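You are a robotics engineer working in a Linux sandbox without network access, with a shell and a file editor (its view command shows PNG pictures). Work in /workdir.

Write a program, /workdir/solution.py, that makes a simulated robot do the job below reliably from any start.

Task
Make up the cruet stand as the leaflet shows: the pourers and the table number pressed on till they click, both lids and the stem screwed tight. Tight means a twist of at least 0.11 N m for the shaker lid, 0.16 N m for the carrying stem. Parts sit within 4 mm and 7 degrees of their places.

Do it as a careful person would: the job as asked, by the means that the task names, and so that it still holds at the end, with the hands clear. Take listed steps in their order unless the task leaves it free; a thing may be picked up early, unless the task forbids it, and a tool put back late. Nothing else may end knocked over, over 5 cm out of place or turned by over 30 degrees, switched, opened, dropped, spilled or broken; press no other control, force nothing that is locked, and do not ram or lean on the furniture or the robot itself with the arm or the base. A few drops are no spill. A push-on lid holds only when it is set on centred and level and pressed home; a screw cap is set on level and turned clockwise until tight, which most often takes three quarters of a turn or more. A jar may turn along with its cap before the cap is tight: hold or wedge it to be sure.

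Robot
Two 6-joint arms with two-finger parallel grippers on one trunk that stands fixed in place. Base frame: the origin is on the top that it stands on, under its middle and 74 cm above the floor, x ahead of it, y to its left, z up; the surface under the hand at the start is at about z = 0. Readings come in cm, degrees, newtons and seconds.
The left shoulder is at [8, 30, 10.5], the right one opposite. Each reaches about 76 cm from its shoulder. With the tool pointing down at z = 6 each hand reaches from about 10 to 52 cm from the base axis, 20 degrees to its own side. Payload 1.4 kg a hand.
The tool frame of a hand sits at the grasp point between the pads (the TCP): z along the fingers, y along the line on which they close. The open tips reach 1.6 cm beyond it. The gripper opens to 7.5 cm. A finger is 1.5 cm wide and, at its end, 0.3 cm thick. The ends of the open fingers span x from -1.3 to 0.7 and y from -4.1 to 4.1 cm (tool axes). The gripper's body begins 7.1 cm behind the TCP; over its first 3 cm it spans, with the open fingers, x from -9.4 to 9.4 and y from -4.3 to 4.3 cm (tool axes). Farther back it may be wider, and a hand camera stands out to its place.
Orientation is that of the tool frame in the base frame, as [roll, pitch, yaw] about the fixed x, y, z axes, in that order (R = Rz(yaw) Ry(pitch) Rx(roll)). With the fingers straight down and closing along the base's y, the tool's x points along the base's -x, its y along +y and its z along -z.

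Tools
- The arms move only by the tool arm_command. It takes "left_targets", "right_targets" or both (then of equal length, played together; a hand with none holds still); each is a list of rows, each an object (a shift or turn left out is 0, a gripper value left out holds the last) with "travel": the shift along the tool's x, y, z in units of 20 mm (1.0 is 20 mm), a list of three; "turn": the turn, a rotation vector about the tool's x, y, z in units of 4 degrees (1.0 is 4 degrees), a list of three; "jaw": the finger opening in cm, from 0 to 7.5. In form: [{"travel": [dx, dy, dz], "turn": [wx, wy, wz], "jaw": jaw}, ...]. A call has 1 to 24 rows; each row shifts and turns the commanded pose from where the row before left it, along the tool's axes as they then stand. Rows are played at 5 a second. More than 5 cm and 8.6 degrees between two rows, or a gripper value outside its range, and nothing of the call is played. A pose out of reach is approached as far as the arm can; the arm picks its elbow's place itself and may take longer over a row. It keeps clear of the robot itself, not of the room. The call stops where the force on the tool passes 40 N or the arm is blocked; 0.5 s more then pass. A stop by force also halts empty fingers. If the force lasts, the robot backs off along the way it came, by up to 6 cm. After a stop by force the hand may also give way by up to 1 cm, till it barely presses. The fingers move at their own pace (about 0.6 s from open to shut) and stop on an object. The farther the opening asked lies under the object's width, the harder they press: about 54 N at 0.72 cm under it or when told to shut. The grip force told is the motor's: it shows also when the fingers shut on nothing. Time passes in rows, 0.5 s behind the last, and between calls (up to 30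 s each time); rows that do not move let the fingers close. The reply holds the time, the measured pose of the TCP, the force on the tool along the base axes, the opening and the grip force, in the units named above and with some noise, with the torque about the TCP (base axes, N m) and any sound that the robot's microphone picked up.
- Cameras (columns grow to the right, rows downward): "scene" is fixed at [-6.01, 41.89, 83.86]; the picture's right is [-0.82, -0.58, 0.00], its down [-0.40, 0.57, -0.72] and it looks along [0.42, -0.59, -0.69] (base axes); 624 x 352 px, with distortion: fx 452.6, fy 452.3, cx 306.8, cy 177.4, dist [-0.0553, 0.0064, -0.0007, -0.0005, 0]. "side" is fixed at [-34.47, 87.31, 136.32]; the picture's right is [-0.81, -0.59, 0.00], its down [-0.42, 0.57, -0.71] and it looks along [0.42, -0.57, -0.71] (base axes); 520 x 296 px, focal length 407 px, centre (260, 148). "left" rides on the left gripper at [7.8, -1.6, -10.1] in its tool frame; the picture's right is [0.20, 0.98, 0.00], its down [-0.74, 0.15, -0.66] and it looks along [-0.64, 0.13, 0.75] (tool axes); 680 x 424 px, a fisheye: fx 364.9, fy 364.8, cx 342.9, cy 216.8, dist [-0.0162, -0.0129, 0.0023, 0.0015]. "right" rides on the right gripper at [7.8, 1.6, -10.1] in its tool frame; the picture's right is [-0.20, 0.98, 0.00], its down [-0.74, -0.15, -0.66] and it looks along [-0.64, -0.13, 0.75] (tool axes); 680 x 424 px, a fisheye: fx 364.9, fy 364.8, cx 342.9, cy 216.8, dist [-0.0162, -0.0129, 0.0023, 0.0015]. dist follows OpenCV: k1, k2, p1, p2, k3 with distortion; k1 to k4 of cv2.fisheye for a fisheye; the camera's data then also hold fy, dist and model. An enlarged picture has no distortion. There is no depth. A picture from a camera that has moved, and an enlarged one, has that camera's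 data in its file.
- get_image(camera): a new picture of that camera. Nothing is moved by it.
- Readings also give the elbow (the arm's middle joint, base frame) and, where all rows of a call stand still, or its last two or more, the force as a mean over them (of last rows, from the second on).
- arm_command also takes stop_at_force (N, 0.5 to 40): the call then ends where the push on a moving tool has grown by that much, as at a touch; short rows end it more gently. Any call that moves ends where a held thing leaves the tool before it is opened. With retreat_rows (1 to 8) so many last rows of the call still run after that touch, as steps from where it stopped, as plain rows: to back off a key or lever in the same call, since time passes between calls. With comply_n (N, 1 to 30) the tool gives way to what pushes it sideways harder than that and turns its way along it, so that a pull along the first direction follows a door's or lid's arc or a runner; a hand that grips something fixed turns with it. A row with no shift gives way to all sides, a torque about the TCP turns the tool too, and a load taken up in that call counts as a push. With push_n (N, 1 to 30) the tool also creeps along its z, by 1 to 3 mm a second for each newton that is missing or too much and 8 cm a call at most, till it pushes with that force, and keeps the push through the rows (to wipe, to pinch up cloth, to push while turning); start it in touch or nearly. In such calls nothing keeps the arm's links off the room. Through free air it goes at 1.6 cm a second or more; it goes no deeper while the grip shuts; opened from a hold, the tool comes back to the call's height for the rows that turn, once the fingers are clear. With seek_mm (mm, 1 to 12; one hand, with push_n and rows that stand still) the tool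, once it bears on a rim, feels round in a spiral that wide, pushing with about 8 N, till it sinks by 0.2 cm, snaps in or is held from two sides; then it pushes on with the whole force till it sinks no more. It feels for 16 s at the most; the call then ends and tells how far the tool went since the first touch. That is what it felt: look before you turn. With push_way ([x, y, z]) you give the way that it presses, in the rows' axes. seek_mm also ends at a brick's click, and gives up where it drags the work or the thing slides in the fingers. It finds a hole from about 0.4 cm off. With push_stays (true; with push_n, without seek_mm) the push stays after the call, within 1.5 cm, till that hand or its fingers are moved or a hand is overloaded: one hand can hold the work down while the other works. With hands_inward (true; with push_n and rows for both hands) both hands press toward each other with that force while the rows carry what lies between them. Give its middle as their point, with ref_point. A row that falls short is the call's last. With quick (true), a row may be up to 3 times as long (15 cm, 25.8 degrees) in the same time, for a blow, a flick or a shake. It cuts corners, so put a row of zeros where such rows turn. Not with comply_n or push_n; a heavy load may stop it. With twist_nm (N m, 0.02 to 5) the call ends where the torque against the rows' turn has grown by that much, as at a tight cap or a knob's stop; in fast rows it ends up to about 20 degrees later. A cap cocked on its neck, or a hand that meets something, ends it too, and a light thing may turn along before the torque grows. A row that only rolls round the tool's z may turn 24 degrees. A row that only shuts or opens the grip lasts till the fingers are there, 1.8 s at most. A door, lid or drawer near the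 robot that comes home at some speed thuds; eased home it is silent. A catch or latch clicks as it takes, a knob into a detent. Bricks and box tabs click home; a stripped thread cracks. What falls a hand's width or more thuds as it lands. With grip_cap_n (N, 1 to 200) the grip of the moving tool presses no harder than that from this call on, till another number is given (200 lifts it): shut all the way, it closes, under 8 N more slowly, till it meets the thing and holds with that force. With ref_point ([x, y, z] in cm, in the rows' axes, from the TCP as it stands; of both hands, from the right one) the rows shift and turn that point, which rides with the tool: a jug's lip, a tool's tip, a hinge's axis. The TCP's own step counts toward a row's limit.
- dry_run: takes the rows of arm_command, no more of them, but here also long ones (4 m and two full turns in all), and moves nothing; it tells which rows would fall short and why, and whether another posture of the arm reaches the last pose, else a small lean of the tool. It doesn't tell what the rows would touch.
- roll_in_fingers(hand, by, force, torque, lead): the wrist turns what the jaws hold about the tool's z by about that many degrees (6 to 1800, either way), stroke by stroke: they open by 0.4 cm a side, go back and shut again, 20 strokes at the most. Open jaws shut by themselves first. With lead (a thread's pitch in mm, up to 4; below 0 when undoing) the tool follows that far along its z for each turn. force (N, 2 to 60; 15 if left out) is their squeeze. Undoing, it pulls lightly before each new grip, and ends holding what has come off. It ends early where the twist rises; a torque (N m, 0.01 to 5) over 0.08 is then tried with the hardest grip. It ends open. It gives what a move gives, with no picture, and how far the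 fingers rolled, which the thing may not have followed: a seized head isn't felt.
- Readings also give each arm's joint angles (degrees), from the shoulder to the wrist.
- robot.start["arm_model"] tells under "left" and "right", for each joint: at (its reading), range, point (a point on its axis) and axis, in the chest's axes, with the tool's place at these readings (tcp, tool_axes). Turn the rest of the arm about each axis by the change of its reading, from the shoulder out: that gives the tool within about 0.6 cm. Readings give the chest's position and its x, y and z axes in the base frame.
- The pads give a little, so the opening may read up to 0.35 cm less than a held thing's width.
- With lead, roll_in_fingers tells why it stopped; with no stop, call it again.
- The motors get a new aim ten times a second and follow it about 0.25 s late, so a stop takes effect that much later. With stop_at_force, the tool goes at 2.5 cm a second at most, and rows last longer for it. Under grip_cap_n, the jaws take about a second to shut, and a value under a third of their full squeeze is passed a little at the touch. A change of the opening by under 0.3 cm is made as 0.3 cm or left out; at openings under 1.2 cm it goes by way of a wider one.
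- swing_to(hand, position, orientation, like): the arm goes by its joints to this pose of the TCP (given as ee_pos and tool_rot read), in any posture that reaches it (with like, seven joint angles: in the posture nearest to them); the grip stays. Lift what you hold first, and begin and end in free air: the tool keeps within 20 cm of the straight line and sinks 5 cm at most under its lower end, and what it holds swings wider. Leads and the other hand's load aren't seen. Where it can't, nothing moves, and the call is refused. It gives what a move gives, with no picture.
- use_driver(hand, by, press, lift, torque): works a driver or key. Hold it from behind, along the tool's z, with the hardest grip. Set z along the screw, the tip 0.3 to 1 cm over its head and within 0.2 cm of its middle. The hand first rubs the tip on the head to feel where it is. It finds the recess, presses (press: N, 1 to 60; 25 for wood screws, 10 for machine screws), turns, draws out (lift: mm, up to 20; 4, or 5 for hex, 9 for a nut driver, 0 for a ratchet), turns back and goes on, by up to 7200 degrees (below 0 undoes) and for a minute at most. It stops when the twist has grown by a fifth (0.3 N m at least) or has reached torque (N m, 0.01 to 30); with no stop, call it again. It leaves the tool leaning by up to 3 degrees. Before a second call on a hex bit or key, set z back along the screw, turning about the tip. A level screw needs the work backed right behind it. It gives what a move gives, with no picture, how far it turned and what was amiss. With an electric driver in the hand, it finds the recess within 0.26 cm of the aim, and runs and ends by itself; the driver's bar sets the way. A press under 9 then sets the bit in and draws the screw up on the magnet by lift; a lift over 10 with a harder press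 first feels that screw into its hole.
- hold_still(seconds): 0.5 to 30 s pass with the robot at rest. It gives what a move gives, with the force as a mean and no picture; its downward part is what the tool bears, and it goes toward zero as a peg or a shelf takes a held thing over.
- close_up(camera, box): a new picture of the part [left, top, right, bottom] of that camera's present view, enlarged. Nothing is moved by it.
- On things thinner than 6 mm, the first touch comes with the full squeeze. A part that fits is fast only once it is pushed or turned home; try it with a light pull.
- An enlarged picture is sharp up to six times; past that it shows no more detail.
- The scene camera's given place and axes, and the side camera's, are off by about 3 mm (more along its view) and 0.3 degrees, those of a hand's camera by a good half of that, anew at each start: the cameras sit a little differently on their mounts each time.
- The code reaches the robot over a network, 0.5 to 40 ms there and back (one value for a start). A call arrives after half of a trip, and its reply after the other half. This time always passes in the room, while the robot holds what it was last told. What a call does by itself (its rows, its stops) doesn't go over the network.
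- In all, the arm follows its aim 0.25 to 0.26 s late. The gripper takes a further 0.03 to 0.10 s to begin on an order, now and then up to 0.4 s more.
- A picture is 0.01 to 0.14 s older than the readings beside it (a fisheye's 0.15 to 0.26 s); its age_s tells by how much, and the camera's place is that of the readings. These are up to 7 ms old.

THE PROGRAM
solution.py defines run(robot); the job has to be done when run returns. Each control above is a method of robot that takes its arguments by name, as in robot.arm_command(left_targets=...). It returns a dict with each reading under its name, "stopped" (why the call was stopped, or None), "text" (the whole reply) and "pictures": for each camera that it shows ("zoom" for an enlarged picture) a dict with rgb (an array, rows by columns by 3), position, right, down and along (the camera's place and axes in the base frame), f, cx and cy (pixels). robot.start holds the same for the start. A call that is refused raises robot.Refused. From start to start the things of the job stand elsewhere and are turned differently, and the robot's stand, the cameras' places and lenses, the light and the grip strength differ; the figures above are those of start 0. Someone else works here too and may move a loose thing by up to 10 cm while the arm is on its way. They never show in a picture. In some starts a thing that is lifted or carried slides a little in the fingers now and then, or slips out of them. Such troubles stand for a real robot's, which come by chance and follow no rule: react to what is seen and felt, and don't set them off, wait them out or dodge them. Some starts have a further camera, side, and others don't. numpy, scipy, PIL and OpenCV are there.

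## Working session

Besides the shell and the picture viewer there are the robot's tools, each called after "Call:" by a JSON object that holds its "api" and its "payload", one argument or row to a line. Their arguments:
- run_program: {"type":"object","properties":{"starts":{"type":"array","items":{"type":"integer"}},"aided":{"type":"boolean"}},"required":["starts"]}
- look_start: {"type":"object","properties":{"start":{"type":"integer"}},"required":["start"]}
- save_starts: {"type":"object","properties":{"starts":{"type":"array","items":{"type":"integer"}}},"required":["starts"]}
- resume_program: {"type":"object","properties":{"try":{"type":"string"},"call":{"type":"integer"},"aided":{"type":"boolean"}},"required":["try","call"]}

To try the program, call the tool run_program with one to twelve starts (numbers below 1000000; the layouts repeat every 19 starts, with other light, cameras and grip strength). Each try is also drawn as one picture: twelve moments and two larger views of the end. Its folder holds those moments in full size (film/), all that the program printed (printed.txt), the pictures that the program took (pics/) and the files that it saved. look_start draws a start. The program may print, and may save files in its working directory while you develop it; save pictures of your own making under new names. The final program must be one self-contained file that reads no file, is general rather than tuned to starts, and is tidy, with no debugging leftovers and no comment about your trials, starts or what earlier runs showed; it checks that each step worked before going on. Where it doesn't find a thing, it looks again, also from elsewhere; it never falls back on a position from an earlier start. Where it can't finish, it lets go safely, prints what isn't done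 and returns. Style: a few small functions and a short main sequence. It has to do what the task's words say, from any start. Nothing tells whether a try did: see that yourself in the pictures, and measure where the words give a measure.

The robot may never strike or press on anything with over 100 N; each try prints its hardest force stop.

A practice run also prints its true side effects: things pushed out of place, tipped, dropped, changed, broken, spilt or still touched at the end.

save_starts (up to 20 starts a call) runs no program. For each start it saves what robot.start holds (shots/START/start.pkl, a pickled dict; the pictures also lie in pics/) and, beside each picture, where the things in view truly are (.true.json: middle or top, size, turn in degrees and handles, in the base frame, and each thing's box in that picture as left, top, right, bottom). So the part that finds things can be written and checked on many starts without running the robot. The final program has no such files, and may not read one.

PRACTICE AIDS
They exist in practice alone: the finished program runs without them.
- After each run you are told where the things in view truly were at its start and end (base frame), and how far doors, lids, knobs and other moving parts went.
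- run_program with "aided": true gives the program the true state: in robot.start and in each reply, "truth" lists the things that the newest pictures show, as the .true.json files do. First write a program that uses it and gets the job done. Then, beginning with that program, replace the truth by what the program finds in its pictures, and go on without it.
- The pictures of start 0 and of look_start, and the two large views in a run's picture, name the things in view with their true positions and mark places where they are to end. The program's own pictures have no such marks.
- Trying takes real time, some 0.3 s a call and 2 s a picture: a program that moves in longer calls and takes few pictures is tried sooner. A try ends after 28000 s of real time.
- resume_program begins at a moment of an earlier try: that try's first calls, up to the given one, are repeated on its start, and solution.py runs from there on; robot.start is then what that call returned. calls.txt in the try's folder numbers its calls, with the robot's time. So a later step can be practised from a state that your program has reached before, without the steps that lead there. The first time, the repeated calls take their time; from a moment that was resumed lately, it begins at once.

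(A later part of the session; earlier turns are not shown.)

```bash
cd /workdir; sed -n 520,1060p tmp/final_v9.py
```

```text
    def restore(self, state):
        self.cov = state[0].copy()
        for body, values in zip(self.bodies, state[1]):
            vars(body).update(values)

    def transform(self, slot, rows):
        self.cov[slot] = rows @ self.cov
        self.cov[:, slot] = self.cov @ rows.T


def spread(turn, at):
    return np.r_[np.ones(3) * turn, np.ones(3) * at]


class Body:
    """Something rigid whose pose on its parent is estimated."""

    def __init__(self, parent, local, doubt, shape=None, name=''):
        self.parent, self.local, self.shape, self.name, self.misses = parent, local, shape, name, 0
        self.belief = parent.belief if parent else Belief()
        self.slot = self.belief.add(self, doubt)

    @property
    def T(self):
        return self.parent.T @ self.local if self.parent else self.local

    def chain(self):
        """This body and all that carry it."""
        return [self] + (self.parent.chain() if self.parent else [])

    def correct(self, step):
        self.local = nudge(self.local, step)

    def motion(self):
        """How the errors turn and shift this body in the room."""
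        rows = self.parent.motion() if self.parent else np.zeros((6, len(self.belief.cov)))
        rows[:, self.slot] += adjoint(self.T)
        return rows

    def error(self, other):
        """How the errors turn and shift this body, in its own axes, against another."""
        return adjoint(inv(self.T)) @ (self.motion() - other.motion())

    def doubt(self, other):
        rows = self.error(other)
        return rows @ self.belief.cov @ rows.T

    def loosen(self, turn, at, about=None):
        """Allow for an unknown turn and shift of that size, in the room's axes or about some pose."""
        axes = adjoint(inv(self.T) @ (shift(*self.T[:3, 3]) if about is None else about))
        self.belief.cov[self.slot, self.slot] += axes * spread(turn, at) ** 2 @ axes.T

    def attach(self, parent):
        self.belief.transform(self.slot, self.error(parent))
        self.parent, self.local = parent, inv(parent.T) @ self.T

    def put(self, parent, local, turn, at):
        """Forget what was known of this body and start again from a pose."""
        self.belief.transform(self.slot, np.zeros((6, len(self.belief.cov))))
        self.parent, self.local, self.misses = parent, local, 0
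        self.loosen(turn, at)

    def constrain(self, other, misfit, noise):
        """Take in that misfit(pose on the other body) is about zero."""
        T = inv(other.T) @ self.T
        slope = np.array([misfit(nudge(T, step)) - misfit(T) for step in np.eye(6) / 1e3]).T * 1e3
        root, gain = self.belief.whiten(slope @ self.error(other), noise)
        self.belief.update(gain, np.linalg.solve(root, -misfit(T)), np.eye(len(root)))

    def distance(self, points):
        """From points to this body's solids; under zero within them."""
        P, nearest = apply(inv(self.T), points), np.full(len(points), 99.0)
        corners = self.shape.mesh.quads[::7, 0]
        near = ((P > corners.min(0) - 9) & (P < corners.max(0) + 9)).all(1)
        P = P[near]
        for s in self.shape.solids:
            x, y = np.abs(P[:, 0] - s.x) - s.half_x, np.abs(P[:, 1] - s.y) - s.half_y
            flat = outside(x, y) - s.radius
            flat = np.abs(flat) - s.wall if s.wall else flat
            nearest[near] = np.minimum(nearest[near], outside(flat, np.maximum(s.low - P[:, 2], P[:, 2] - s.high)))
        return nearest


def outside(a, b):
    return np.hypot(np.maximum(a, 0), np.maximum(b, 0)) + np.minimum(np.maximum(a, b), 0)


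def read_pose(reply, hand):
    axes = Rotation.from_euler('xyz', reply[hand + '_tool_rot'], degrees=True).as_matrix()
    return frame(axes, reply[hand + '_ee_pos'])


class Arm(Body):
    """An arm whose joints differ from their readings by an offset, a slope, their play and a slow drift."""
    PLAY = np.array([.22, .22, .22, .22, .22, .42])
    STIFFNESS = np.radians([80, 80, 80, 10, 10, 10])
    DRIFT = .4

    def __init__(self, robot, table, name):
        super().__init__(table, None, np.repeat([2, .6, .08, self.DRIFT], 6), name=name)
        self.robot, self.errors = robot, np.r_[np.zeros(12), self.PLAY, np.zeros(6)]
        self.base = np.r_[robot.start['arm_model'][name]['point'][0][:2], robot.start['chest position'][2]]
        self.fingers = {side: Body(self, np.eye(4), spread(.1, .02), shape) for side, shape in FINGERS.items()}
        self.read, self.lag = inverse(self.base, read_pose(robot.start, name)), np.zeros(6)
        self.held, self.shut, self.heard, self.side = None, False, '', np.sign(self.base[1])
        self.shy, self.mishaps = 0, []
        self.sense(robot.start)
        self.aim = self.given
        self.mount = inv(self.given) @ Picture(robot.start['pictures'][name]).given
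        self.camera = Body(self, self.mount, spread(.17, (.13, .13, .22)), name=name)

    def lookout(self, towards):
        """A high pose from which the hand's camera sees the table in that direction."""
        return forward(self.base, self.errors[:6] + [np.clip(towards, -70, 70), -10, 3, 83, 0, 0])[-1]

    @property
    def home(self):
        return self.lookout(25 * self.side)

    def spare(self, q):
        """How far joint angles are from the nearest end of a range."""
        return np.minimum(q - self.errors[:6] - LOW, HIGH - q + self.errors[:6]).min(-1)

    def terms(self, read, lag):
        return np.hstack([np.eye(6), np.diag((read - [0, 30, -10, 55, 0, 0]) / 40), np.diag(lag), np.eye(6)])

    @property
    def q(self):
        return self.read + self.terms(self.read, self.lag) @ self.errors

    @property
    def T(self):
        return forward(self.base, self.q)[-1]

    def correct(self, step):
        self.errors = self.errors + step

    def motion(self):
        joints = np.array([adjoint(T)[:, :3] @ axis for T, axis in zip(forward(self.base, self.q), AXES)]).T
        rows = np.zeros((6, len(self.belief.cov)))
        rows[:, self.slot] = joints @ self.terms(self.read, self.lag)
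        return rows

    def drift(self, travel, more=0):
        """Allow for the errors having changed over so many degrees of travel, and by some more in each joint."""
        keep, slot = np.exp(-travel / 50), slice(self.slot.stop - 6, self.slot.stop)
        self.errors = np.r_[self.errors[:-6], keep * self.errors[-6:]]
        self.belief.transform(slot, np.eye(len(self.belief.cov))[slot] * keep)
        self.belief.cov[slot, slot] += np.eye(6) * (self.DRIFT ** 2 * (1 - keep ** 2) + more ** 2)

    def sense(self, reply, corners=()):
        """Take in the readings after a move that went by these joint readings."""
        self.reply, self.given, self.jaw = reply, read_pose(reply, self.name), reply[self.name + '_grip_width']
        travel, before = 0, self.read
        for read in [*corners, inverse(self.base, self.given)]:
            self.lag = np.clip(self.lag - (read - self.read) / self.PLAY, -1, 1)
            travel, self.read = travel + length(read - self.read), read
        self.drift(travel, ((self.read - before) / 100) ** 2)
        for side, finger in self.fingers.items():
            finger.local = shift(y=side * self.jaw / 2)

    def reading_for(self, q, lag):
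        return np.clip(q - self.terms(q - self.errors[:6], lag) @ self.errors, LOW + 1.5, HIGH - 1.5)

    def play(self, poses, corners=(), touching=False, **options):
        """Command poses, given as they would be read, and tell why the move ended early, if it did.
        In free air the aim is then taken to be where the tool is. An arm that has met the other grows shy of it."""
        poses = spaced(np.concatenate([[self.aim], poses]))
        steps = change(np.concatenate([[self.aim], poses[:-1]]), poses)
        rows = [dict(travel=list(step[3:] / 2), turn=list(step[:3] / 4)) for step in steps]
        for first in range(0, len(rows), 24):
            reply = self.robot.arm_command(**{self.name + '_targets': rows[first:first + 24]}, **options)
            self.heard += reply.get('heard') or ''
            self.shy = min(self.shy + 1.5 * ('meet the other arm' in reply['text']), 6)
            short = re.search(r'out of reach.*?(\d+)', reply['text'])
            if stopped := reply['stopped'] or short and 'out of reach':
                poses, corners = poses[:first + int(short[1])] if short else poses, ()
                break
        self.sense(reply, corners)
        self.aim = poses[-1] if touching and not reply['stopped'] else self.given
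        if self.held and self.jaw < self.held.shape.grip.width - 1:
            part, self.held, self.shut = self.held, None, False
            part.put(self.parent, shift(*part.T[:2, 3]), 0, 0)
            raise Missing(part)
        return stopped

    def follow(self, corners, pace=2.5):
        """Move by the joints through true joint angles."""
        ways = np.diff([self.q, *corners], axis=0)
        reads = [self.reading_for(q, -np.clip(way / self.PLAY, -1, 1)) for q, way in zip(corners, ways)]
        poses = []
        for a, b in zip([self.read] + reads, reads):
            fine = forward(self.base, np.linspace(a, b, 9))[-1]
            steps = change(fine[:-1], fine[1:])
            count = int(12 * max(length(steps[:, 3:]).max() / pace, length(steps[:, :3]).max() / 7.5)) + 2
            eased = (1 - np.cos(np.linspace(0, np.pi, count + 1)[1:, None])) / 2
            poses += list(forward(self.base, a + eased * (b - a))[-1])
        stopped = self.play(np.array(poses + poses[-1:]), reads[:-1])
        if stopped and (stopped != 'out of reach' or length(self.q - corners[-1]) > 5):
            raise Trouble(f'the {self.name} arm was stopped: {stopped}')

    def pressing(self, q, at, way=-Z):
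        """How far the joints' aims must be set off, per newton, for the tool to bear on a point."""
        levers = [np.cross(T[..., :3, :3] @ axis, at - T[..., :3, 3]) @ way
                  for T, axis in zip(forward(self.base, q), AXES)]
        return np.stack(levers, -1) / 100 / self.STIFFNESS

    def line(self, goal, pace=.6, turn=5, pivot=None, press=None, way=-Z, **options):
        """Move the tool, or a pivot that rides with it, straight to a true pose. With press, it is in touch with
        something and comes to bear straight down with that many newtons."""
        offset = inv(self.T) @ (self.T if pivot is None else pivot)
        step = change(self.T @ offset, goal @ offset)
        count = int(max(length(step[3:]) / pace, length(step[:3]) / turn, 0 if press is None else 3)) + 1
        shares = np.r_[np.arange(1, count + 1) / count, 1][:, None]
        q = inverse(self.base, nudge(self.T @ offset, shares * step) @ inv(offset))
        reads = np.array([self.reading_for(a, np.clip(self.lag - (a - self.q) / self.PLAY, -1, 1)) for a in q])
        if press is not None:
            ramp, at = np.minimum(shares * count / 4, 1), (forward(self.base, q)[-1] @ offset)[:, :3, 3]
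            reads += (1 - ramp) * (inverse(self.base, self.aim) - self.read) + ramp * press * self.pressing(q, at, way)
        return self.play(forward(self.base, reads)[-1], touching=press is not None, **options)

    def settle(self, goal, way):
        """Come to a pose with every joint turning as it will when the tool goes on that way, which leaves no play."""
        q = inverse(self.base, goal)
        back = inverse(self.base, shift(*-way) @ goal) - q
        self.follow([q + np.where(back < -.15, np.minimum(back, -.9), np.maximum(back, .9)), q], pace=.8)

    def grip(self, jaw):
        self.shut = jaw == 0
        self.sense(self.robot.arm_command(**{self.name + '_targets': [dict(jaw=float(min(jaw, 7.5))), {}, {}]}))

    def bulk(self):
        return self.balls(self.q, self.jaw)

    def balls(self, q, jaw, fingers=True):
        """Balls (x, y, z, radius) that fill the hand, what it holds, and the links, at these joint angles."""
        hand = [(FINGER_BALLS + [0, jaw / 2, 0, 0]) * [1, side, 1, 1] for side in (-1, 1) if fingers]
        hand += [[[*self.mount[:3, 3] - 1.3 * self.mount[:3, 2], 2]], HAND_BALLS]
        if self.held and fingers:
            skin = self.held.shape.mesh.quads[:, 0]
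            hand.append(np.pad(apply(self.held.local, skin[::len(skin) // 90 | 1]), ((0, 0), (0, 1))))
        frames = forward(self.base, q)
        groups = [(frames[-1], np.concatenate(hand))] + [(frames[i], balls) for i, balls in LINK_BALLS.items()]
        centres = np.concatenate([apply(T, balls[:, :3]) for T, balls in groups], -2)
        radii = np.concatenate([balls[:, 3:] for _, balls in groups])
        return np.concatenate([centres, np.broadcast_to(radii, centres.shape[:-1] + (1,))], -1)


class Room:
    """The robot, its cameras and the things on the table."""

    def __init__(self, robot):
        self.robot, self.things = robot, []
        self.table = Body(None, np.eye(4), np.zeros(6))
        self.belief = self.table.belief
        self.arms = [Arm(robot, self.table, name) for name in ('left', 'right')]
        self.lenses = {name: Picture(data) for name, data in robot.start['pictures'].items()}
        self.scene = Body(self.table, self.lenses['scene'].given, spread(.3, (.3, .3, .5)), name='scene')
        self.cameras = [arm.camera for arm in self.arms] + [self.scene]

    def other(self, arm):
        return self.arms[arm is self.arms[0]]

    def view(self, camera, picture):
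        """The estimated pose from which a picture was taken."""
        if camera is self.scene:
            return camera.T @ inv(self.lenses[camera.name].given) @ picture.given
        return camera.T @ inv(camera.parent.given @ camera.parent.mount) @ picture.given

    def snap(self, camera, at=None, half=8):
        """A new picture; enlarged, if a point is given, to about half cm round it. None if that is not in view."""
        lens = self.lenses[camera.name]
        if at is None:
            return Picture(self.robot.get_image(camera=camera.name)['pictures'][camera.name], lens)
        Q = apply(inv(camera.T), at)
        uv, reach = lens.project(Q), max(half * lens.focal[0] / length(Q), 24)
        if Q[2] < 0 or not lens.inside(uv, 10):
            return None
        box = np.clip([uv - reach, uv + reach], 0, lens.size).astype(int).ravel().tolist()
        return Picture(self.robot.close_up(camera=camera.name, box=box)['pictures']['zoom'], lens)

    def stage(self, camera, picture):
        """The bodies in a picture with their meshes and poses, and what else hides them, in the camera's frame."""
        back, bodies = inv(self.view(camera, picture)), []
        for body in self.things + [finger for arm in self.arms for finger in arm.fingers.values()]:
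            Q = apply(back @ body.T, body.shape.mesh.quads[::11, 0])
            if np.any((Q[:, 2] > 1) & picture.inside(picture.project(Q), -20)):
                bodies.append(body)
        balls = np.concatenate([arm.balls(arm.q, 0, False) for arm in self.arms if arm is not camera.parent])
        return (bodies, [(body.shape.mesh, back @ body.T) for body in bodies],
                [(PALM, back @ arm.T) for arm in self.arms], np.c_[apply(back, balls[:, :3]), balls[:, 3]])

    def look(self, camera, at=None, half=8, picture=None):
        """Correct the belief by a picture. Gives, for each body that should be in view, how much of it was found."""
        picture = picture or self.snap(camera, at, half)
        bodies, placed, others, balls = self.stage(camera, picture) if picture else [[]] * 4
        if not bodies:
            return {}
        rows = np.concatenate([np.pad(body.error(camera), ((0, 1), (0, 0))) for body in bodies])
        noise = np.concatenate([np.r_[spread(.15, .02 + .0004 * length(T[:3, 3])),
                                      .4 + .015 * picture.focal[0] / length(T[:3, 3])] for _, T in placed])
        root, gain = self.belief.whiten(rows, noise)
        u, told, found, seen = fit(picture, placed, others, balls, root)
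        self.belief.update(gain, u, np.eye(len(u)) - inv(np.eye(len(u)) + told))
        for body, share, amount in zip(bodies, found, seen):
            if amount > 20 or share > .4:
                body.misses = (body.misses + 1) * (share < .15)
        return {body: share for body, share, amount in zip(bodies, found, seen) if amount > 10}


# ---------------------------------------------------------------- planning

def gaps(arm, q, jaw, things, theirs=None, graded=False):
    """The room left, at each row of joint angles, to the table, the arm's foot, each thing, another arm's balls and
    the arm's links. Graded, it is counted in units of the likely error, which grows away from the fingertips."""
    balls = arm.balls(q, jaw)
    points, radii = balls[..., :3].reshape(-1, 3), balls[..., 3].ravel()
    tip = forward(arm.base, q[0])[-1] @ shift(z=1.6)
    scale = np.minimum(.2 + .06 * length(balls[0, :, :3] - tip[:3, 3]), 1.4) if graded else 1
    x, y, z = np.abs(points - arm.base * [1, 1, 0]).T
    foot = np.minimum(outside(outside(x - 3.5, y - 10) - 2, z - 8.5), outside(np.hypot(x, y) - 8, z - 18))
    found = [np.where(radii < 4.4, points[:, 2], 99), np.where(radii < 3.4, foot, 99)]
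    found += [thing.distance(points) for thing in things if thing is not arm.held]
    if theirs is not None:
        theirs, apart = np.r_[theirs[::2], theirs[theirs[:, 3] > 1.9]], np.full(len(points), 99.0)
        near = cdist(points, theirs[::5, :3]).min(1) < 20
        apart[near] = (cdist(points[near], theirs[:, :3]) - theirs[:, 3]).min(1)
        found.append(.7 * (apart - arm.shy) + .3 * radii)
    found = (np.array(found) - radii).reshape(len(found), len(q), -1)
    found = np.where(found > 0, found / scale, found).min(2).T
    lens = balls[:, 2 * len(FINGER_BALLS), None]
    links = balls[:, -sum(map(len, LINK_BALLS.values())):-len(LINK_BALLS[3])]
    return np.c_[found, (length(links[..., :3] - lens[..., :3]) - links[..., 3] - lens[..., 3]).min(1)]


def effort(arm, poses, jaw, things, theirs=None):
    """The cost of each run of tool poses (the last axis of runs but two): high if it grazes something or begins
    where a step has gone wrong, infinite if it collides or is out of reach."""
    q = inverse(arm.base, poses)
    spare = arm.spare(q).min(-1)
    cost, able = np.full(spare.shape, np.inf), (spare > 4) & (np.abs(np.diff(q, axis=-2)).max((-1, -2), initial=0) < 60)
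    if able.any():
        free = gaps(arm, q[able].reshape(-1, 6), jaw, things, theirs, True).reshape(able.sum(), q.shape[-2], -1).min(1)
        tight = 3 * np.exp(-free.clip(0)) + 25 * (.4 - free).clip(0) + 130 * (-free).clip(0)
        cost[able] = np.where(free.min(1) > -.5, tight.sum(1) + 2 * np.exp(-spare[able] / 8), np.inf)
    for T in arm.mishaps:
        cost += 4 * np.exp(-np.sum(((poses[..., 0, :, :] - T) / [.5, .5, .5, 7]) ** 2, (-1, -2)))
    return cost


def detours(arm, ends, scatter):
    """Joint angles that a path may lead through: straight over its ends, or scattered about the way between them."""
    if not scatter:
        tools = forward(arm.base, ends)[-1]
        ways = Z - np.multiply.outer([0, .6], unit((tools[:, :3, 3] - arm.base) * [1, 1, 0]))
        return inverse(arm.base, frame(np.eye(3), np.multiply.outer([4, 9, 14, 19], ways)) @ tools).reshape(-1, 6)
    blend = ends[0] + np.clip(RANDOM.uniform(-.5, 1.5, (150, 1)), 0, 1) * (ends[1] - ends[0])
    T = forward(arm.base, blend)[-1]
    T[:, :3, :3] = spin(Z, RANDOM.normal(0, 15 * scatter, 150))[:, :3, :3] @ T[:, :3, :3]
    T[:, :3, 3] += scatter * RANDOM.normal([-2, 0, 8], [4, 4, 4], (150, 3))
    bent = blend + scatter * RANDOM.normal([0, -8, 0, -5, 0, 0], 10, (150, 6))
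    return RANDOM.permutation(np.r_[inverse(arm.base, T), bent])


def route(room, arm, goal):
    """Corners of a free joint path to a pose, found in a road map. What is held upright stays so."""
    ends = np.array([arm.q, inverse(arm.base, goal)])
    clearance = partial(gaps, arm, jaw=arm.jaw, things=room.things, theirs=room.other(arm).bulk())
    at_ends, tools = clearance(ends), forward(arm.base, ends)[-1]
    upright = arm.held and (tilt(tools @ arm.held.local) < 15).all()

    def allowed(q):
        T = forward(arm.base, q)[-1]
        gone = cdist(T[:, :3, 3], tools[:, :3, 3]) + cdist(q, ends) / 8
        need = np.minimum(at_ends - .25 + .12 * gone[..., None], margin).min(1)
        fine = (clearance(q) > need).all(1) & (arm.spare(q) > min(3, arm.spare(ends).min() - .1))
        return fine & (tilt(T @ arm.held.local) < slant) if upright else fine

    if at_ends[1, -2] < 2:
        return None
    overhead = detours(arm, ends, 0)
    for scatter, margin, slant in (0, 2.5, 16), (.6, 2.5, 16), (1.2, 2.5, 16), (0, 1.4, 28), (1, 1.4, 28), (2, 1.4, 28):
        fresh = np.r_[overhead, detours(arm, ends, scatter)] if scatter else overhead
        nodes = np.r_[ends, fresh[allowed(fresh)][:80]]
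        if path := shortest(nodes, lambda a, b: allowed(np.linspace(a, b, int(length(b - a) / 2.5) + 3)).all()):
            return nodes[path]


def shortest(nodes, passable):
    """The way from the first node to the second. Its legs are tested only as they come into question."""
    weighed = nodes * [1, 1, 1, .7, .5, .4]
    cost, tested = cdist(weighed, weighed) + 6, set()
    for _ in range(2 * len(nodes) + 150):
        before, path = dijkstra(cost, indices=1, return_predecessors=True)[1], [0]
        if before[0] < 0:
            return None
        while path[-1] != 1:
            path.append(before[path[-1]])
        for a, b in sorted(set(zip(path, path[1:])) - tested, key=min):
            if not passable(nodes[a], nodes[b]):
                cost[a, b] = cost[b, a] = np.inf
                break
            tested.add((a, b))
        else:
            return path[1:]


def travel(room, arm, goal, short=0, may_ask=True):
    """Go to a pose, or stop so many cm short of it. The other arm is drawn back if it is in the way."""
    if length(change(arm.T, goal)) < .3:
        return
    corners = route(room, arm, goal)
    if corners is None and may_ask and not room.other(arm).shut:
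        travel(room, room.other(arm), room.other(arm).home, may_ask=False)
        corners = route(room, arm, goal)
    if corners is None:
        raise Trouble(f'no free way for the {arm.name} arm')
    if short:
        legs = np.linspace([arm.q, *corners[:-1]], corners, 30, axis=1)
        far = np.argwhere(length(forward(arm.base, legs)[-1][..., :3, 3] - goal[:3, 3]) > short)
        corners = [*corners[:far[-1, 0]], legs[tuple(far[-1])]] if len(far) else []
    if len(corners):
        arm.follow(corners, pace=2 if arm.held else 3.5)


def grasps(part, leans, T=np.eye(4)):
    """Tool poses in a part's frame, by lean and yaw. If it lies at pose T, one yaw closes the fingers level."""
    height, depth, _, yaws = part.shape.grip
    yaws = yaws + heading(T[2]) * (len(yaws) > 2)
    return shift(z=height) @ leaning(yaws, np.reshape(leans, (-1, 1))) @ shift(-.15, 0, -depth)


def opening(part):
    return part.shape.grip.width + 1.7


def way_in(tool):
    """The direction in which a hand comes to a grasp."""
    return unit(tool[..., :3, 2] - .5 * Z)


def coming(tool, steps=(0, 1.5, 3, 5)):
    """The tool's poses on its way to a grasp."""
    return frame(np.eye(3), -way_in(tool)[..., None, :] * np.reshape(steps, (-1, 1))) @ tool[..., None, :, :]


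def rising(tool, steps=(0, 2, 4.5)):
    return shift(z=np.array(steps)) @ tool[..., None, :, :]


GAZE = unit(np.array([0, -.22, 1]))  # The way in which a hand's camera looks past its fingers.


def viewpoint(room, arm, target, busy):
    """A pose from which an arm's camera sees a point well, across the other arm's line of sight and out of the way
    of the poses at which that arm is busy."""
    choices = itertools.product(range(-150, 151, 15), (5, 20, 35, 50), (26, 34, 42), (0, -.5, .5))
    yaw, lean, far, sideways = np.array(list(choices)).T
    tools, in_view = leaning(yaw, lean), far[:, None] * unit(GAZE + sideways[:, None] * X)
    tools[:, :3, 3] = target - apply(tools @ arm.mount, in_view[:, None])[:, 0]
    tools = np.r_[[arm.T], tools]
    cost = effort(arm, tools[:, None], 7.5, room.things, room.other(arm).bulk())
    tools, cost = tools[cost < np.inf], cost[cost < np.inf]
    if not len(tools):
        return arm.T
    q, eyes, other = inverse(arm.base, tools), tools @ arm.mount, room.other(arm)
    sight = unit(target - eyes[:, :3, 3])
    lines = (target - sight[:, None] * np.linspace(3.5, 22, 14)[:, None]).reshape(-1, 3)
    clear = np.min([thing.distance(lines) for thing in room.things], 0).reshape(len(q), -1).min(1)
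    aside = length(np.einsum('ijk,ij->ik', eyes[:, :3, :3], sight) - GAZE)
    cost += length(target - eyes[:, :3, 3]) / 25 + 60 * aside ** 4 + 3 * np.exp(-clear) + .6 * (length(q - arm.q) > 1)
    cost += 4 * np.exp(-gaps(arm, q, 7.5, room.things).min(1) / 2.5) + 2 * (sight[:, 2] > -.3)
    mine, theirs = arm.balls(q, 7.5)[:, ::3], other.balls(inverse(other.base, np.array([*busy, other.T])), other.jaw)
    some, hand = theirs[:, ::3].reshape(-1, 4), theirs[0]
    apart = (cdist(mine[..., :3].reshape(-1, 3), some[:, :3]) - some[:, 3]).min(1).reshape(len(q), -1)
    clear = (cdist(lines, hand[:, :3]) - hand[:, 3]).min(1).reshape(len(q), -1).min(1)
    along = sight @ unit(target - (busy[0] @ other.mount)[:3, 3])
    cost += 20 * np.exp((other.shy - (apart - mine[..., 3]).min(1)) / 3) + 2 * np.exp(-clear.clip(0)) + 3 * along ** 2
    return tools[cost.argmin()]


Seat = namedtuple('Seat', 'on local depth press twist thread', defaults=(0, 0, 0, 0))
Holds = namedtuple('Holds', 'cost tools q sweeps')
Plan = namedtuple('Plan', 'cost arm lean pick place sweep seat')
LEANS = np.arange(-150, 151, 5)


def seat_pose(seat, height=0.0):
    return shift(z=height) @ seat.on.T @ seat.local


def score(candidate):
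    return candidate[0]


def working(arm, tools, seat, jaw, things, theirs):
    """For tool poses by lean and yaw, the cost of pressing or screwing from each, and the stroke to screw with."""
    cost = effort(arm, tools[..., None, :, :], jaw, things, theirs)
    q = inverse(arm.base, tools[cost < np.inf])
    if len(q):
        offset = seat.press * arm.pressing(q, seat_pose(seat)[:3, 3])
        able = (arm.spare(q + offset) > 2) & (gaps(arm, q + offset, jaw, [])[:, -1] > 1.5)
        cost[cost < np.inf] += np.where(able, (length(offset) / 14) ** 2, np.inf)
    counts = np.arange(11 if seat.twist else 1)[:, None, None]
    runs = np.cumsum([np.roll(cost, n, 1) for n in counts.flat], 0) / (counts + 1)
    runs += bool(seat.twist) * 20 / (counts + .01)
    return runs.min(0), 15 * runs.argmin(0)


def holds(room, things, part, seat, wanted=True):
    """By arm, lean and yaw, the ways to take or leave a part at a seat among these things, the other arm at home."""
    T, ghost, jaw, found = seat_pose(seat), copy(part), opening(part), []
    ghost.parent, ghost.local = None, T
    tools, others = T @ grasps(part, LEANS, T), [thing for thing in things if thing.name != part.name]
    for arm, leans in zip(room.arms, np.broadcast_to(wanted, (2, len(LEANS)))):
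        other = room.other(arm)
        theirs = other.balls(inverse(other.base, other.home), 7.5)
        fair = leans[:, None] & (np.abs(tools[..., 2, 1]) < .55) & (tools[..., 2, 2] < .4)
        cost, (work, sweeps) = np.full(fair.shape, np.inf), (0, 0 * fair)
        cost[fair] = (effort(arm, coming(tools[fair]), jaw, others + [ghost], theirs)
                      + effort(arm, rising(tools[fair]), jaw, others))
        if seat.press:
            work, sweeps = working(arm, tools, seat, jaw, others, theirs)
        found.append([cost + work, tools, inverse(arm.base, tools), sweeps])
    return Holds(*map(np.array, zip(*found)))


def carry(room, first, second, seat):
    """The best plan that joins the holds at two seats."""
    a, k, i, j = np.nonzero((first.cost[..., None] + second.cost[..., None, :]) < np.inf)
    swing = (first.q[a, k, i] - second.q[a, k, j]) / [150, 150, 150, 150, 90, 110]
    cost = (first.cost[a, k, i] + second.cost[a, k, j] + np.sum(swing ** 2 + swing ** 4, 1)
            + np.abs(np.abs(LEANS[k]) - 20) / 60)
    if not len(cost):
        return Plan(np.inf, *[None] * 6)
    a, k, i, j = [index[cost.argmin()] for index in (a, k, i, j)]
    return Plan(cost.min(), room.arms[a], LEANS[k], first.tools[a, k, i], second.tools[a, k, j],
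                second.sweeps[a, k, j], seat)
```

```bash
cd /workdir; sed -n 1060,1400p tmp/final_v9.py
```

```text
def rests(room, part):
    """Seats on the bare table between the arms. What comes in a socket is too slim to stand there."""
    places = np.array(list(itertools.product(range(20, 45, 4), range(-30, 31, 4), [.2])))
    places = places[np.min([thing.distance(places) for thing in room.things if thing is not part], 0) > 3.9]
    leans = list(part.shape.tilts)[bool(part.shape.socket):]
    for place, lean in itertools.product(places[::len(places) // 14 + 1], leans):
        for yaw in range(0, 360 if lean % 180 else 180 if part.shape.turns else 1, 30):
            yield Seat(room.table, shift(*place[:2]) @ spin(Z, yaw) @ resting(part.shape, lean)[0])


def plan_move(room, part, seat, later=()):
    """How to take a part to its seat, or first to a rest where it can be gripped anew.
    If the part's turn has not come yet, later are the things as they will stand by then."""
    here = Seat(room.table, part.T)
    now, then, end = [holds(room, things or room.things, part, place)
                      for things, place in (((), here), (later, here), (later, seat))]
    best = carry(room, then, end, seat)
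    if best.cost > (12 if tilt(part.T) > 45 else 45):
        choices = [(seat._replace(press=0, twist=0), then, later or room.things)]
        for rest, start, things in choices + [(rest, now, [*room.things, *later]) for rest in rests(room, part)]:
            there = holds(room, things, part, rest, np.minimum(start.cost, end.cost).min(2) < np.inf)
            plan = carry(room, start, there, rest)
            best = min(best, plan._replace(cost=plan.cost + carry(room, there, end, seat).cost), key=score)
    if best.cost == np.inf:
        raise Trouble(f'no way to take the {part.name}')
    return best


# ---------------------------------------------------------------- finding things

AREA = np.array([[12, -68], [70, 48]])
View = namedtuple('View', 'picture back hands balls')


def keep(room, camera, picture):
    """A picture with where it was taken from and where the robot was in it."""
    room.look(camera, picture=picture)
    bodies, placed, others, balls = room.stage(camera, picture)
    fingers = [pair for body, pair in zip(bodies, placed) if body not in room.things]
    return View(picture, inv(room.view(camera, picture)), fingers + others, balls)


def overview(room, centre, asides=(0, -28, 28)):
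    """Enlarged views from the fixed camera, along the table."""
    pictures = [room.snap(room.scene, centre + aside * Y, 24) for aside in asides]
    return [keep(room, room.scene, picture) for picture in pictures if picture]


def tour(room, centre, asides):
    """Views from both hands, turned outwards from a point by these angles. A hand that holds something stays put."""
    views = []
    for arm in room.arms:
        for aside in asides[:1] if arm.held else asides:
            if not arm.held:
                with suppress(Trouble):
                    travel(room, arm, arm.lookout(heading(centre - arm.base) + aside * arm.side))
            views.append(keep(room, arm.camera, room.snap(arm.camera)))
    return views


def resting(shape, lean):
    """A thing at rest with that tilt, on the floor and centred over the origin, and its radius there."""
    corners = apply(spin(Y, lean), shape.mesh.quads[:, 0])
    size = np.ptp(corners, axis=0) * [.5, .5, 0]
    return shift(*-corners.min(0) - size) @ spin(Y, lean), length(size)


def floor(room, places):
    """The places, raised on to whatever level floor is there."""
    places = np.c_[places[:, :2], np.zeros(len(places))]
    for height in .4, .9:
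        for thing in room.things:
            if not thing.shape.grip:
                places[thing.distance(places * [1, 1, 0] + (height - .1) * Z) < 0, 2] = height
    return places


def match(scenes, mesh, poses, gap, exact):
    """By view, how well a mesh shows at each of some poses that are much alike, and how much that counts.
    What is hidden or runs along a backdrop's edge does not count; what other things explain counts against it."""
    found, count = np.zeros((2, len(scenes), len(poses))), 70 if exact else 24
    for k, ((picture, back, *_), (depth, colour)) in enumerate(scenes):
        placed = back @ poses
        T = placed[len(poses) // 2]
        if not np.any((placed[:, 2, 3] > 5) & picture.inside(picture.project(placed[:, :3, 3]), -40)):
            continue
        points, _, normals, colours, weights = picture.outline(mesh, T, exact and picture.render([(mesh, T)]))
        if weights.sum() < 4:
            continue
        some = evenly(weights, count)
        Q = apply(placed, points[some])
        uv, normals, colours = picture.project(Q), normals[some], colours[some]
        pixels = max(gap * picture.focal[0] / length(T[:3, 3]), 1.5)
        inner, outer = picture.pixel(uv - pixels * normals), picture.pixel(uv + pixels * normals)
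        shown = picture.inside(uv, 3) & (np.minimum(depth[inner], depth[outer]) > length(Q) - 1.5)
        shown &= (colour[inner] == colour[outer]) | ~(BACKDROPS[colour[inner]] & BACKDROPS[colour[outer]])
        fresh = (colour[inner] != colours) & (colour[inner] == colour[outer])
        votes = picture.contrast(uv, normals, colours, pixels)
        votes -= .5 * np.abs(picture.contrast(uv, normals[:, ::-1] * [1, -1], colours, pixels))
        painted, novel = picture.painted(mesh, placed, (depth, colour), count // 2)
        found[0, k] = painted * (np.sum(shown * fresh * votes, 1) / np.maximum(shown.sum(1), count / 2) + .3 * novel)
        found[1, k] = min(weights.sum() / 40, 2) ** .5 * shown.mean(1)
    return found


def scan(room, scenes, shape, lean, centre, half, step, turn, exact):
    """By yaw, the best score and pose on a square grid of a thing that rests with that tilt.
    An exact scan lets the views disagree a little on the place."""
    rest, radius = resting(shape, lean)
    side, turns = np.arange(-half, half + step / 2, step), 360 if 45 < lean < 135 else shape.turns
    places = floor(room, centre + np.array(list(itertools.product(side, side)))) * [1, 1, bool(shape.grip)]
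    free = cdist(places, [arm.base for arm in room.arms]).min(1) < 62 + radius / 2
    for thing, height in itertools.product(room.things, {.6 + rest[2, 3], middle(shape, rest)[2] + .6}):
        free &= thing.name == 'socket' or thing.distance(places + height * Z) > .3
    mesh, likely, found = shape.mesh, shape.tilts[lean] * np.where(places[:, 2] == .9, .7, 1), [(-1, shift(*centre))]
    if shape.socket and not lean:
        mesh, likely = merge(mesh, shape.socket.mesh), np.where(places[:, 2] == .4, 1, .7)
    for yaw in np.arange(0, turns or 1, max(np.degrees(1.5 * step / radius), turn)) - turns / 2 if free.any() else ():
        poses, maps = frame(np.eye(3), places) @ spin(Z, yaw) @ rest, np.zeros((2, len(scenes), len(places)))
        maps[..., free] = match(scenes, mesh, poses[free], .75 * step, exact)
        maps[0] *= maps[1]
        if exact:
            nearby = maximum_filter(maps.reshape(-1, len(side), len(side)), (1, 5, 5))
            maps = .1 * maps + .9 * nearby.reshape(maps.shape)
        scores = np.where(free, likely * maps[0].sum(0) / (maps[1].sum(0) + .5), -1)
        found.append((scores.max(), poses[scores.argmax()]))
    return max(found, key=score)


def middle(shape, T):
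    corners = shape.mesh.quads[:, 0]
    return apply(T, (corners.min(0) + corners.max(0)) / 2)


def spot(room, views, shape, area):
    """How well, and at which pose, a thing shows best in the views."""
    known = [(thing.shape.mesh, thing.T) for thing in room.things]
    scenes = [(view, view.picture.render([(mesh, view.back @ T) for mesh, T in known] + view.hands, view.balls))
              for view in views]
    (half, turn), guesses = (5, 60) if shape.grip else (3 if shape is LEAFLET else 8, 0), []
    tiles = list(itertools.product(*map(np.arange, area[0] + half, area[1] + half / 2, [2 * half] * 2)))
    for lean in shape.tilts:
        step, search = min(.45 + resting(shape, lean)[1] / 20, half / 4), partial(scan, room, scenes, shape, lean)
        rough = sorted([search(centre, half, step, turn, False) for centre in tiles], key=score)
        finer = sorted([search(middle(shape, T)[:2], 1.5, step, 0, False) for _, T in rough[-6:]], key=score)
        guesses += [search(middle(shape, T)[:2], 1.75, .4 * step, turn / 4, True) for quality, T in finer[-3:]
                    if quality > .6 * finer[-1][0]]
    return max(guesses, key=score, default=rough[0])


def locate(room, thing, views, area, enough):
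    """Put a thing where it shows best, if it shows well enough anywhere."""
    quality, T = spot(room, views, thing.shape, area)
    if quality > enough:
        thing.put(room.table, T, *((7, .5) if lying(T) else ((.7, .7, 2 * bool(thing.shape.turns)), (.5, .5, .1))))
        room.things.append(thing)
        if thing.shape.socket and not lying(T):
            room.things.append(Body(thing, np.eye(4), np.zeros(6), thing.shape.socket, 'socket'))
    return quality > enough


def around(centre, reach):
    return np.clip(centre[:2] + [[-reach], [reach]], *AREA)


def work_area(room):
    """The part of the table round both trays, or all of it while these are not known."""
    corners = [apply(thing.T, thing.shape.mesh.quads[:, 0])[:, :2] for thing in room.things if thing.shape is TRAY]
    return np.clip([np.min(corners, (0, 1)) - 10, np.max(corners, (0, 1)) + 10], *AREA) if len(corners) == 2 else AREA


def survey(room):
    """Look for all things, and take the clearest finds first. Gives them by name.
    One that does not show is looked for again when it is needed."""
    centre = np.r_[AREA.mean(0), 0]
    things = {name: Body(room.table, shift(*centre), np.zeros(6), shape, name) for name, shape in KINDS.items()}
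    stand, views = things['stand'], overview(room, centre)
    for arm in room.arms:
        travel(room, arm, arm.lookout(arm.q[0]))
    for asides in (90,), (10,), (50,):
        if locate(room, stand, views, AREA, .28):
            break
        tour(room, centre, asides)
        views = overview(room, centre)
    else:
        raise Trouble('the stand was not found')
    views, centre = [], stand.T[:3, 3]
    for asides, enough in ((0, 42), .5), ((-8, 22, 60), .42), ((), .22):
        if asides:
            views += tour(room, centre, asides) + overview(room, centre)
        for thing in things.values():
            if thing not in room.things:
                area = around(centre + 25 * X, 12) if thing.shape is LEAFLET else work_area(room)
                locate(room, thing, views, area, enough if thing.shape.grip else .26)
        if all(thing in room.things for thing in things.values() if thing.shape.grip):
            break
    return things


def find_again(room, thing):
    """Look for a thing anew: from where the hands are, then from elsewhere and farther afield.
    If what it stood on is gone as well, that is looked for."""
    last, before = middle(thing.shape, thing.T), list(room.things)
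    if thing.parent in room.things:
        tour(room, last, [10])
        looks, thing.misses = [room.look(camera, last) for camera in room.cameras], 0
        lost = [body for body in thing.chain()[:-1] if max(look.get(body, 0) for look in looks) < .3]
        if thing not in lost:
            return
        thing = lost[-1]
    riders = [other for other in before if thing in other.chain()]
    room.things = [other for other in before if other not in riders]
    try:
        views = [keep(room, arm.camera, room.snap(arm.camera)) for arm in room.arms]
        for asides, reach, enough in ((), 12, .45), ((0, 25), 16, .34), ((-15, 45), None, .22):
            views += tour(room, last, asides) + overview(room, last, [0] if reach else [-28, 28])
            if locate(room, thing, views, around(last, reach) if reach else work_area(room), enough):
                before = room.things + [other for other in riders if other is not thing and other.name != 'socket']
                break
    finally:
        room.things = before
        for other in riders:
            other.misses = 0


# ---------------------------------------------------------------- picking and placing

COLLAR_GRIPPED = 2.22  # Jaws that read wider on a standing pourer have caught the socket under it too.


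def nearest(part, T, local, like):
    """Of the tool poses that hold a part at pose T, however it is turned about its axis, the one most like another."""
    tools = T @ spin(Z, [0, 180] if part.shape.turns else np.arange(360)) @ local
    return tools[np.sum(tools[:, :3, :3] * like[:3, :3], (1, 2)).argmax()]


def grasp_on(part, plan, like):
    return nearest(part, part.T, grasps(part, plan.lean)[0, 0], like)


def seated(part, seat, slack=1):
    off = inv(seat_pose(seat)) @ part.T
    return length(off[:3, 3]) < .4 * slack and tilt(off) < 6 * slack


def pictures(room, arm, at):
    """A point as seen by the working hand, the other hand and the fixed camera."""
    views = (arm.camera, None), (room.other(arm).camera, at), (room.scene, at)
    return [(camera, picture) for camera, point in views if (picture := room.snap(camera, point))]


def watch(room, thing, shots):
    """Correct the belief by pictures. Gives how much of a thing each of them shows."""
    looks = [room.look(camera, picture=picture) for camera, picture in shots]
    return [look[thing] for look in looks if thing in look] or [0]


def unsettle(room, thing, doubt):
    """Allow for a thing having slid on the table or in the fingers, and for the arm being off."""
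    if thing.parent in room.things:
        thing.loosen(0, (.03, .03, 0))
        unsettle(room, thing.parent, doubt)
    elif thing.parent in room.arms:
        thing.loosen(doubt * np.array([.7, 7, 3 * bool(thing.shape.turns)]), doubt * np.array([.6, .05, .6]),
                     thing.parent.T)
        thing.parent.drift(0, 1.3 * doubt)
    elif lying(thing.T):
        thing.loosen((doubt, doubt, 4 * doubt), (doubt, doubt, .1 * doubt))
    else:
        thing.loosen((0, 0, 4 * doubt * bool(thing.shape.turns)), (doubt, doubt, 0))


def confirm(room, arm, thing, at=None):
    """Make sure that a thing is still about where it was, or as it was in the fingers.
    That it has moved is believed only where this explains the pictures clearly better."""
    shots = pictures(room, arm, middle(thing.shape, thing.T) if at is None else at)
    before, trials = room.belief.state(), []
    for doubt, order in (.2, shots), (1, shots), (1, shots[::-1]):
        room.belief.restore(before)
        unsettle(room, thing, doubt)
        shares = watch(room, thing, order)
        trials.append((np.mean(shares) - .07 * doubt, max(shares), room.belief.state()))
        if min(shares) > .3 and np.mean(shares) > .38:
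            break
    _, best, after = max(trials, key=score)
    room.belief.restore(after if best > .22 else before)
    if best <= .22 and thing is not arm.held:
        raise Missing(thing)


def close_on(room, plan, part, like):
    """Bring the open hand round a part, looking on the way, and shut it."""
    arm = plan.arm
    travel(room, arm, coming(grasp_on(part, plan, like), [5])[0])
    room.look(arm.camera)
    for _ in range(3):
        tool = grasp_on(part, plan, like)
        arm.settle(coming(tool, [3])[0], way_in(tool))
        if room.look(arm.camera).get(part, 1) < .2:
            confirm(room, arm, part)
        miss = change(arm.T, coming(grasp_on(part, plan, like), [3])[0])
        if length(miss[3:]) < .25:
            break
    shut(arm, part, grasp_on(part, plan, like))


def shut(arm, part, tool):
    arm.line(tool)
    arm.grip(0)
    if not -.6 < arm.jaw - part.shape.grip.width < .1:
        let_go(arm, part)
        raise Missing(part)


def lift(room, arm, part):
    for thing in room.things:
        if thing.parent is part and thing.name == 'socket':
            thing.attach(room.table)
    part.attach(arm)
    arm.held = part
    part.loosen(2, .15)
    part.constrain(arm, lambda T: np.r_[apply(T, part.shape.grip.height * Z)[1], T[1, 2]], (.04, .015))
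    arm.drift(3)
    arm.line(shift(z=3.5) @ arm.T)
    room.look(arm.camera)


def inspect(room, part):
    """Go near a part that has toppled and see just how it lies."""
    cost, tools, *_ = holds(room, room.things, part, Seat(room.table, part.T))
    k = np.unravel_index(cost.argmin(), cost.shape)
    if cost[k] < np.inf:
        room.arms[k[0]].grip(7.5)
        travel(room, room.arms[k[0]], coming(tools[k], [5])[0], short=4)
    find_again(room, part)
    confirm(room, room.arms[k[0]], part)


def fetch(room, plan, part):
    """Take hold of a part, and lift it unless it already is where it is to be fastened."""
```

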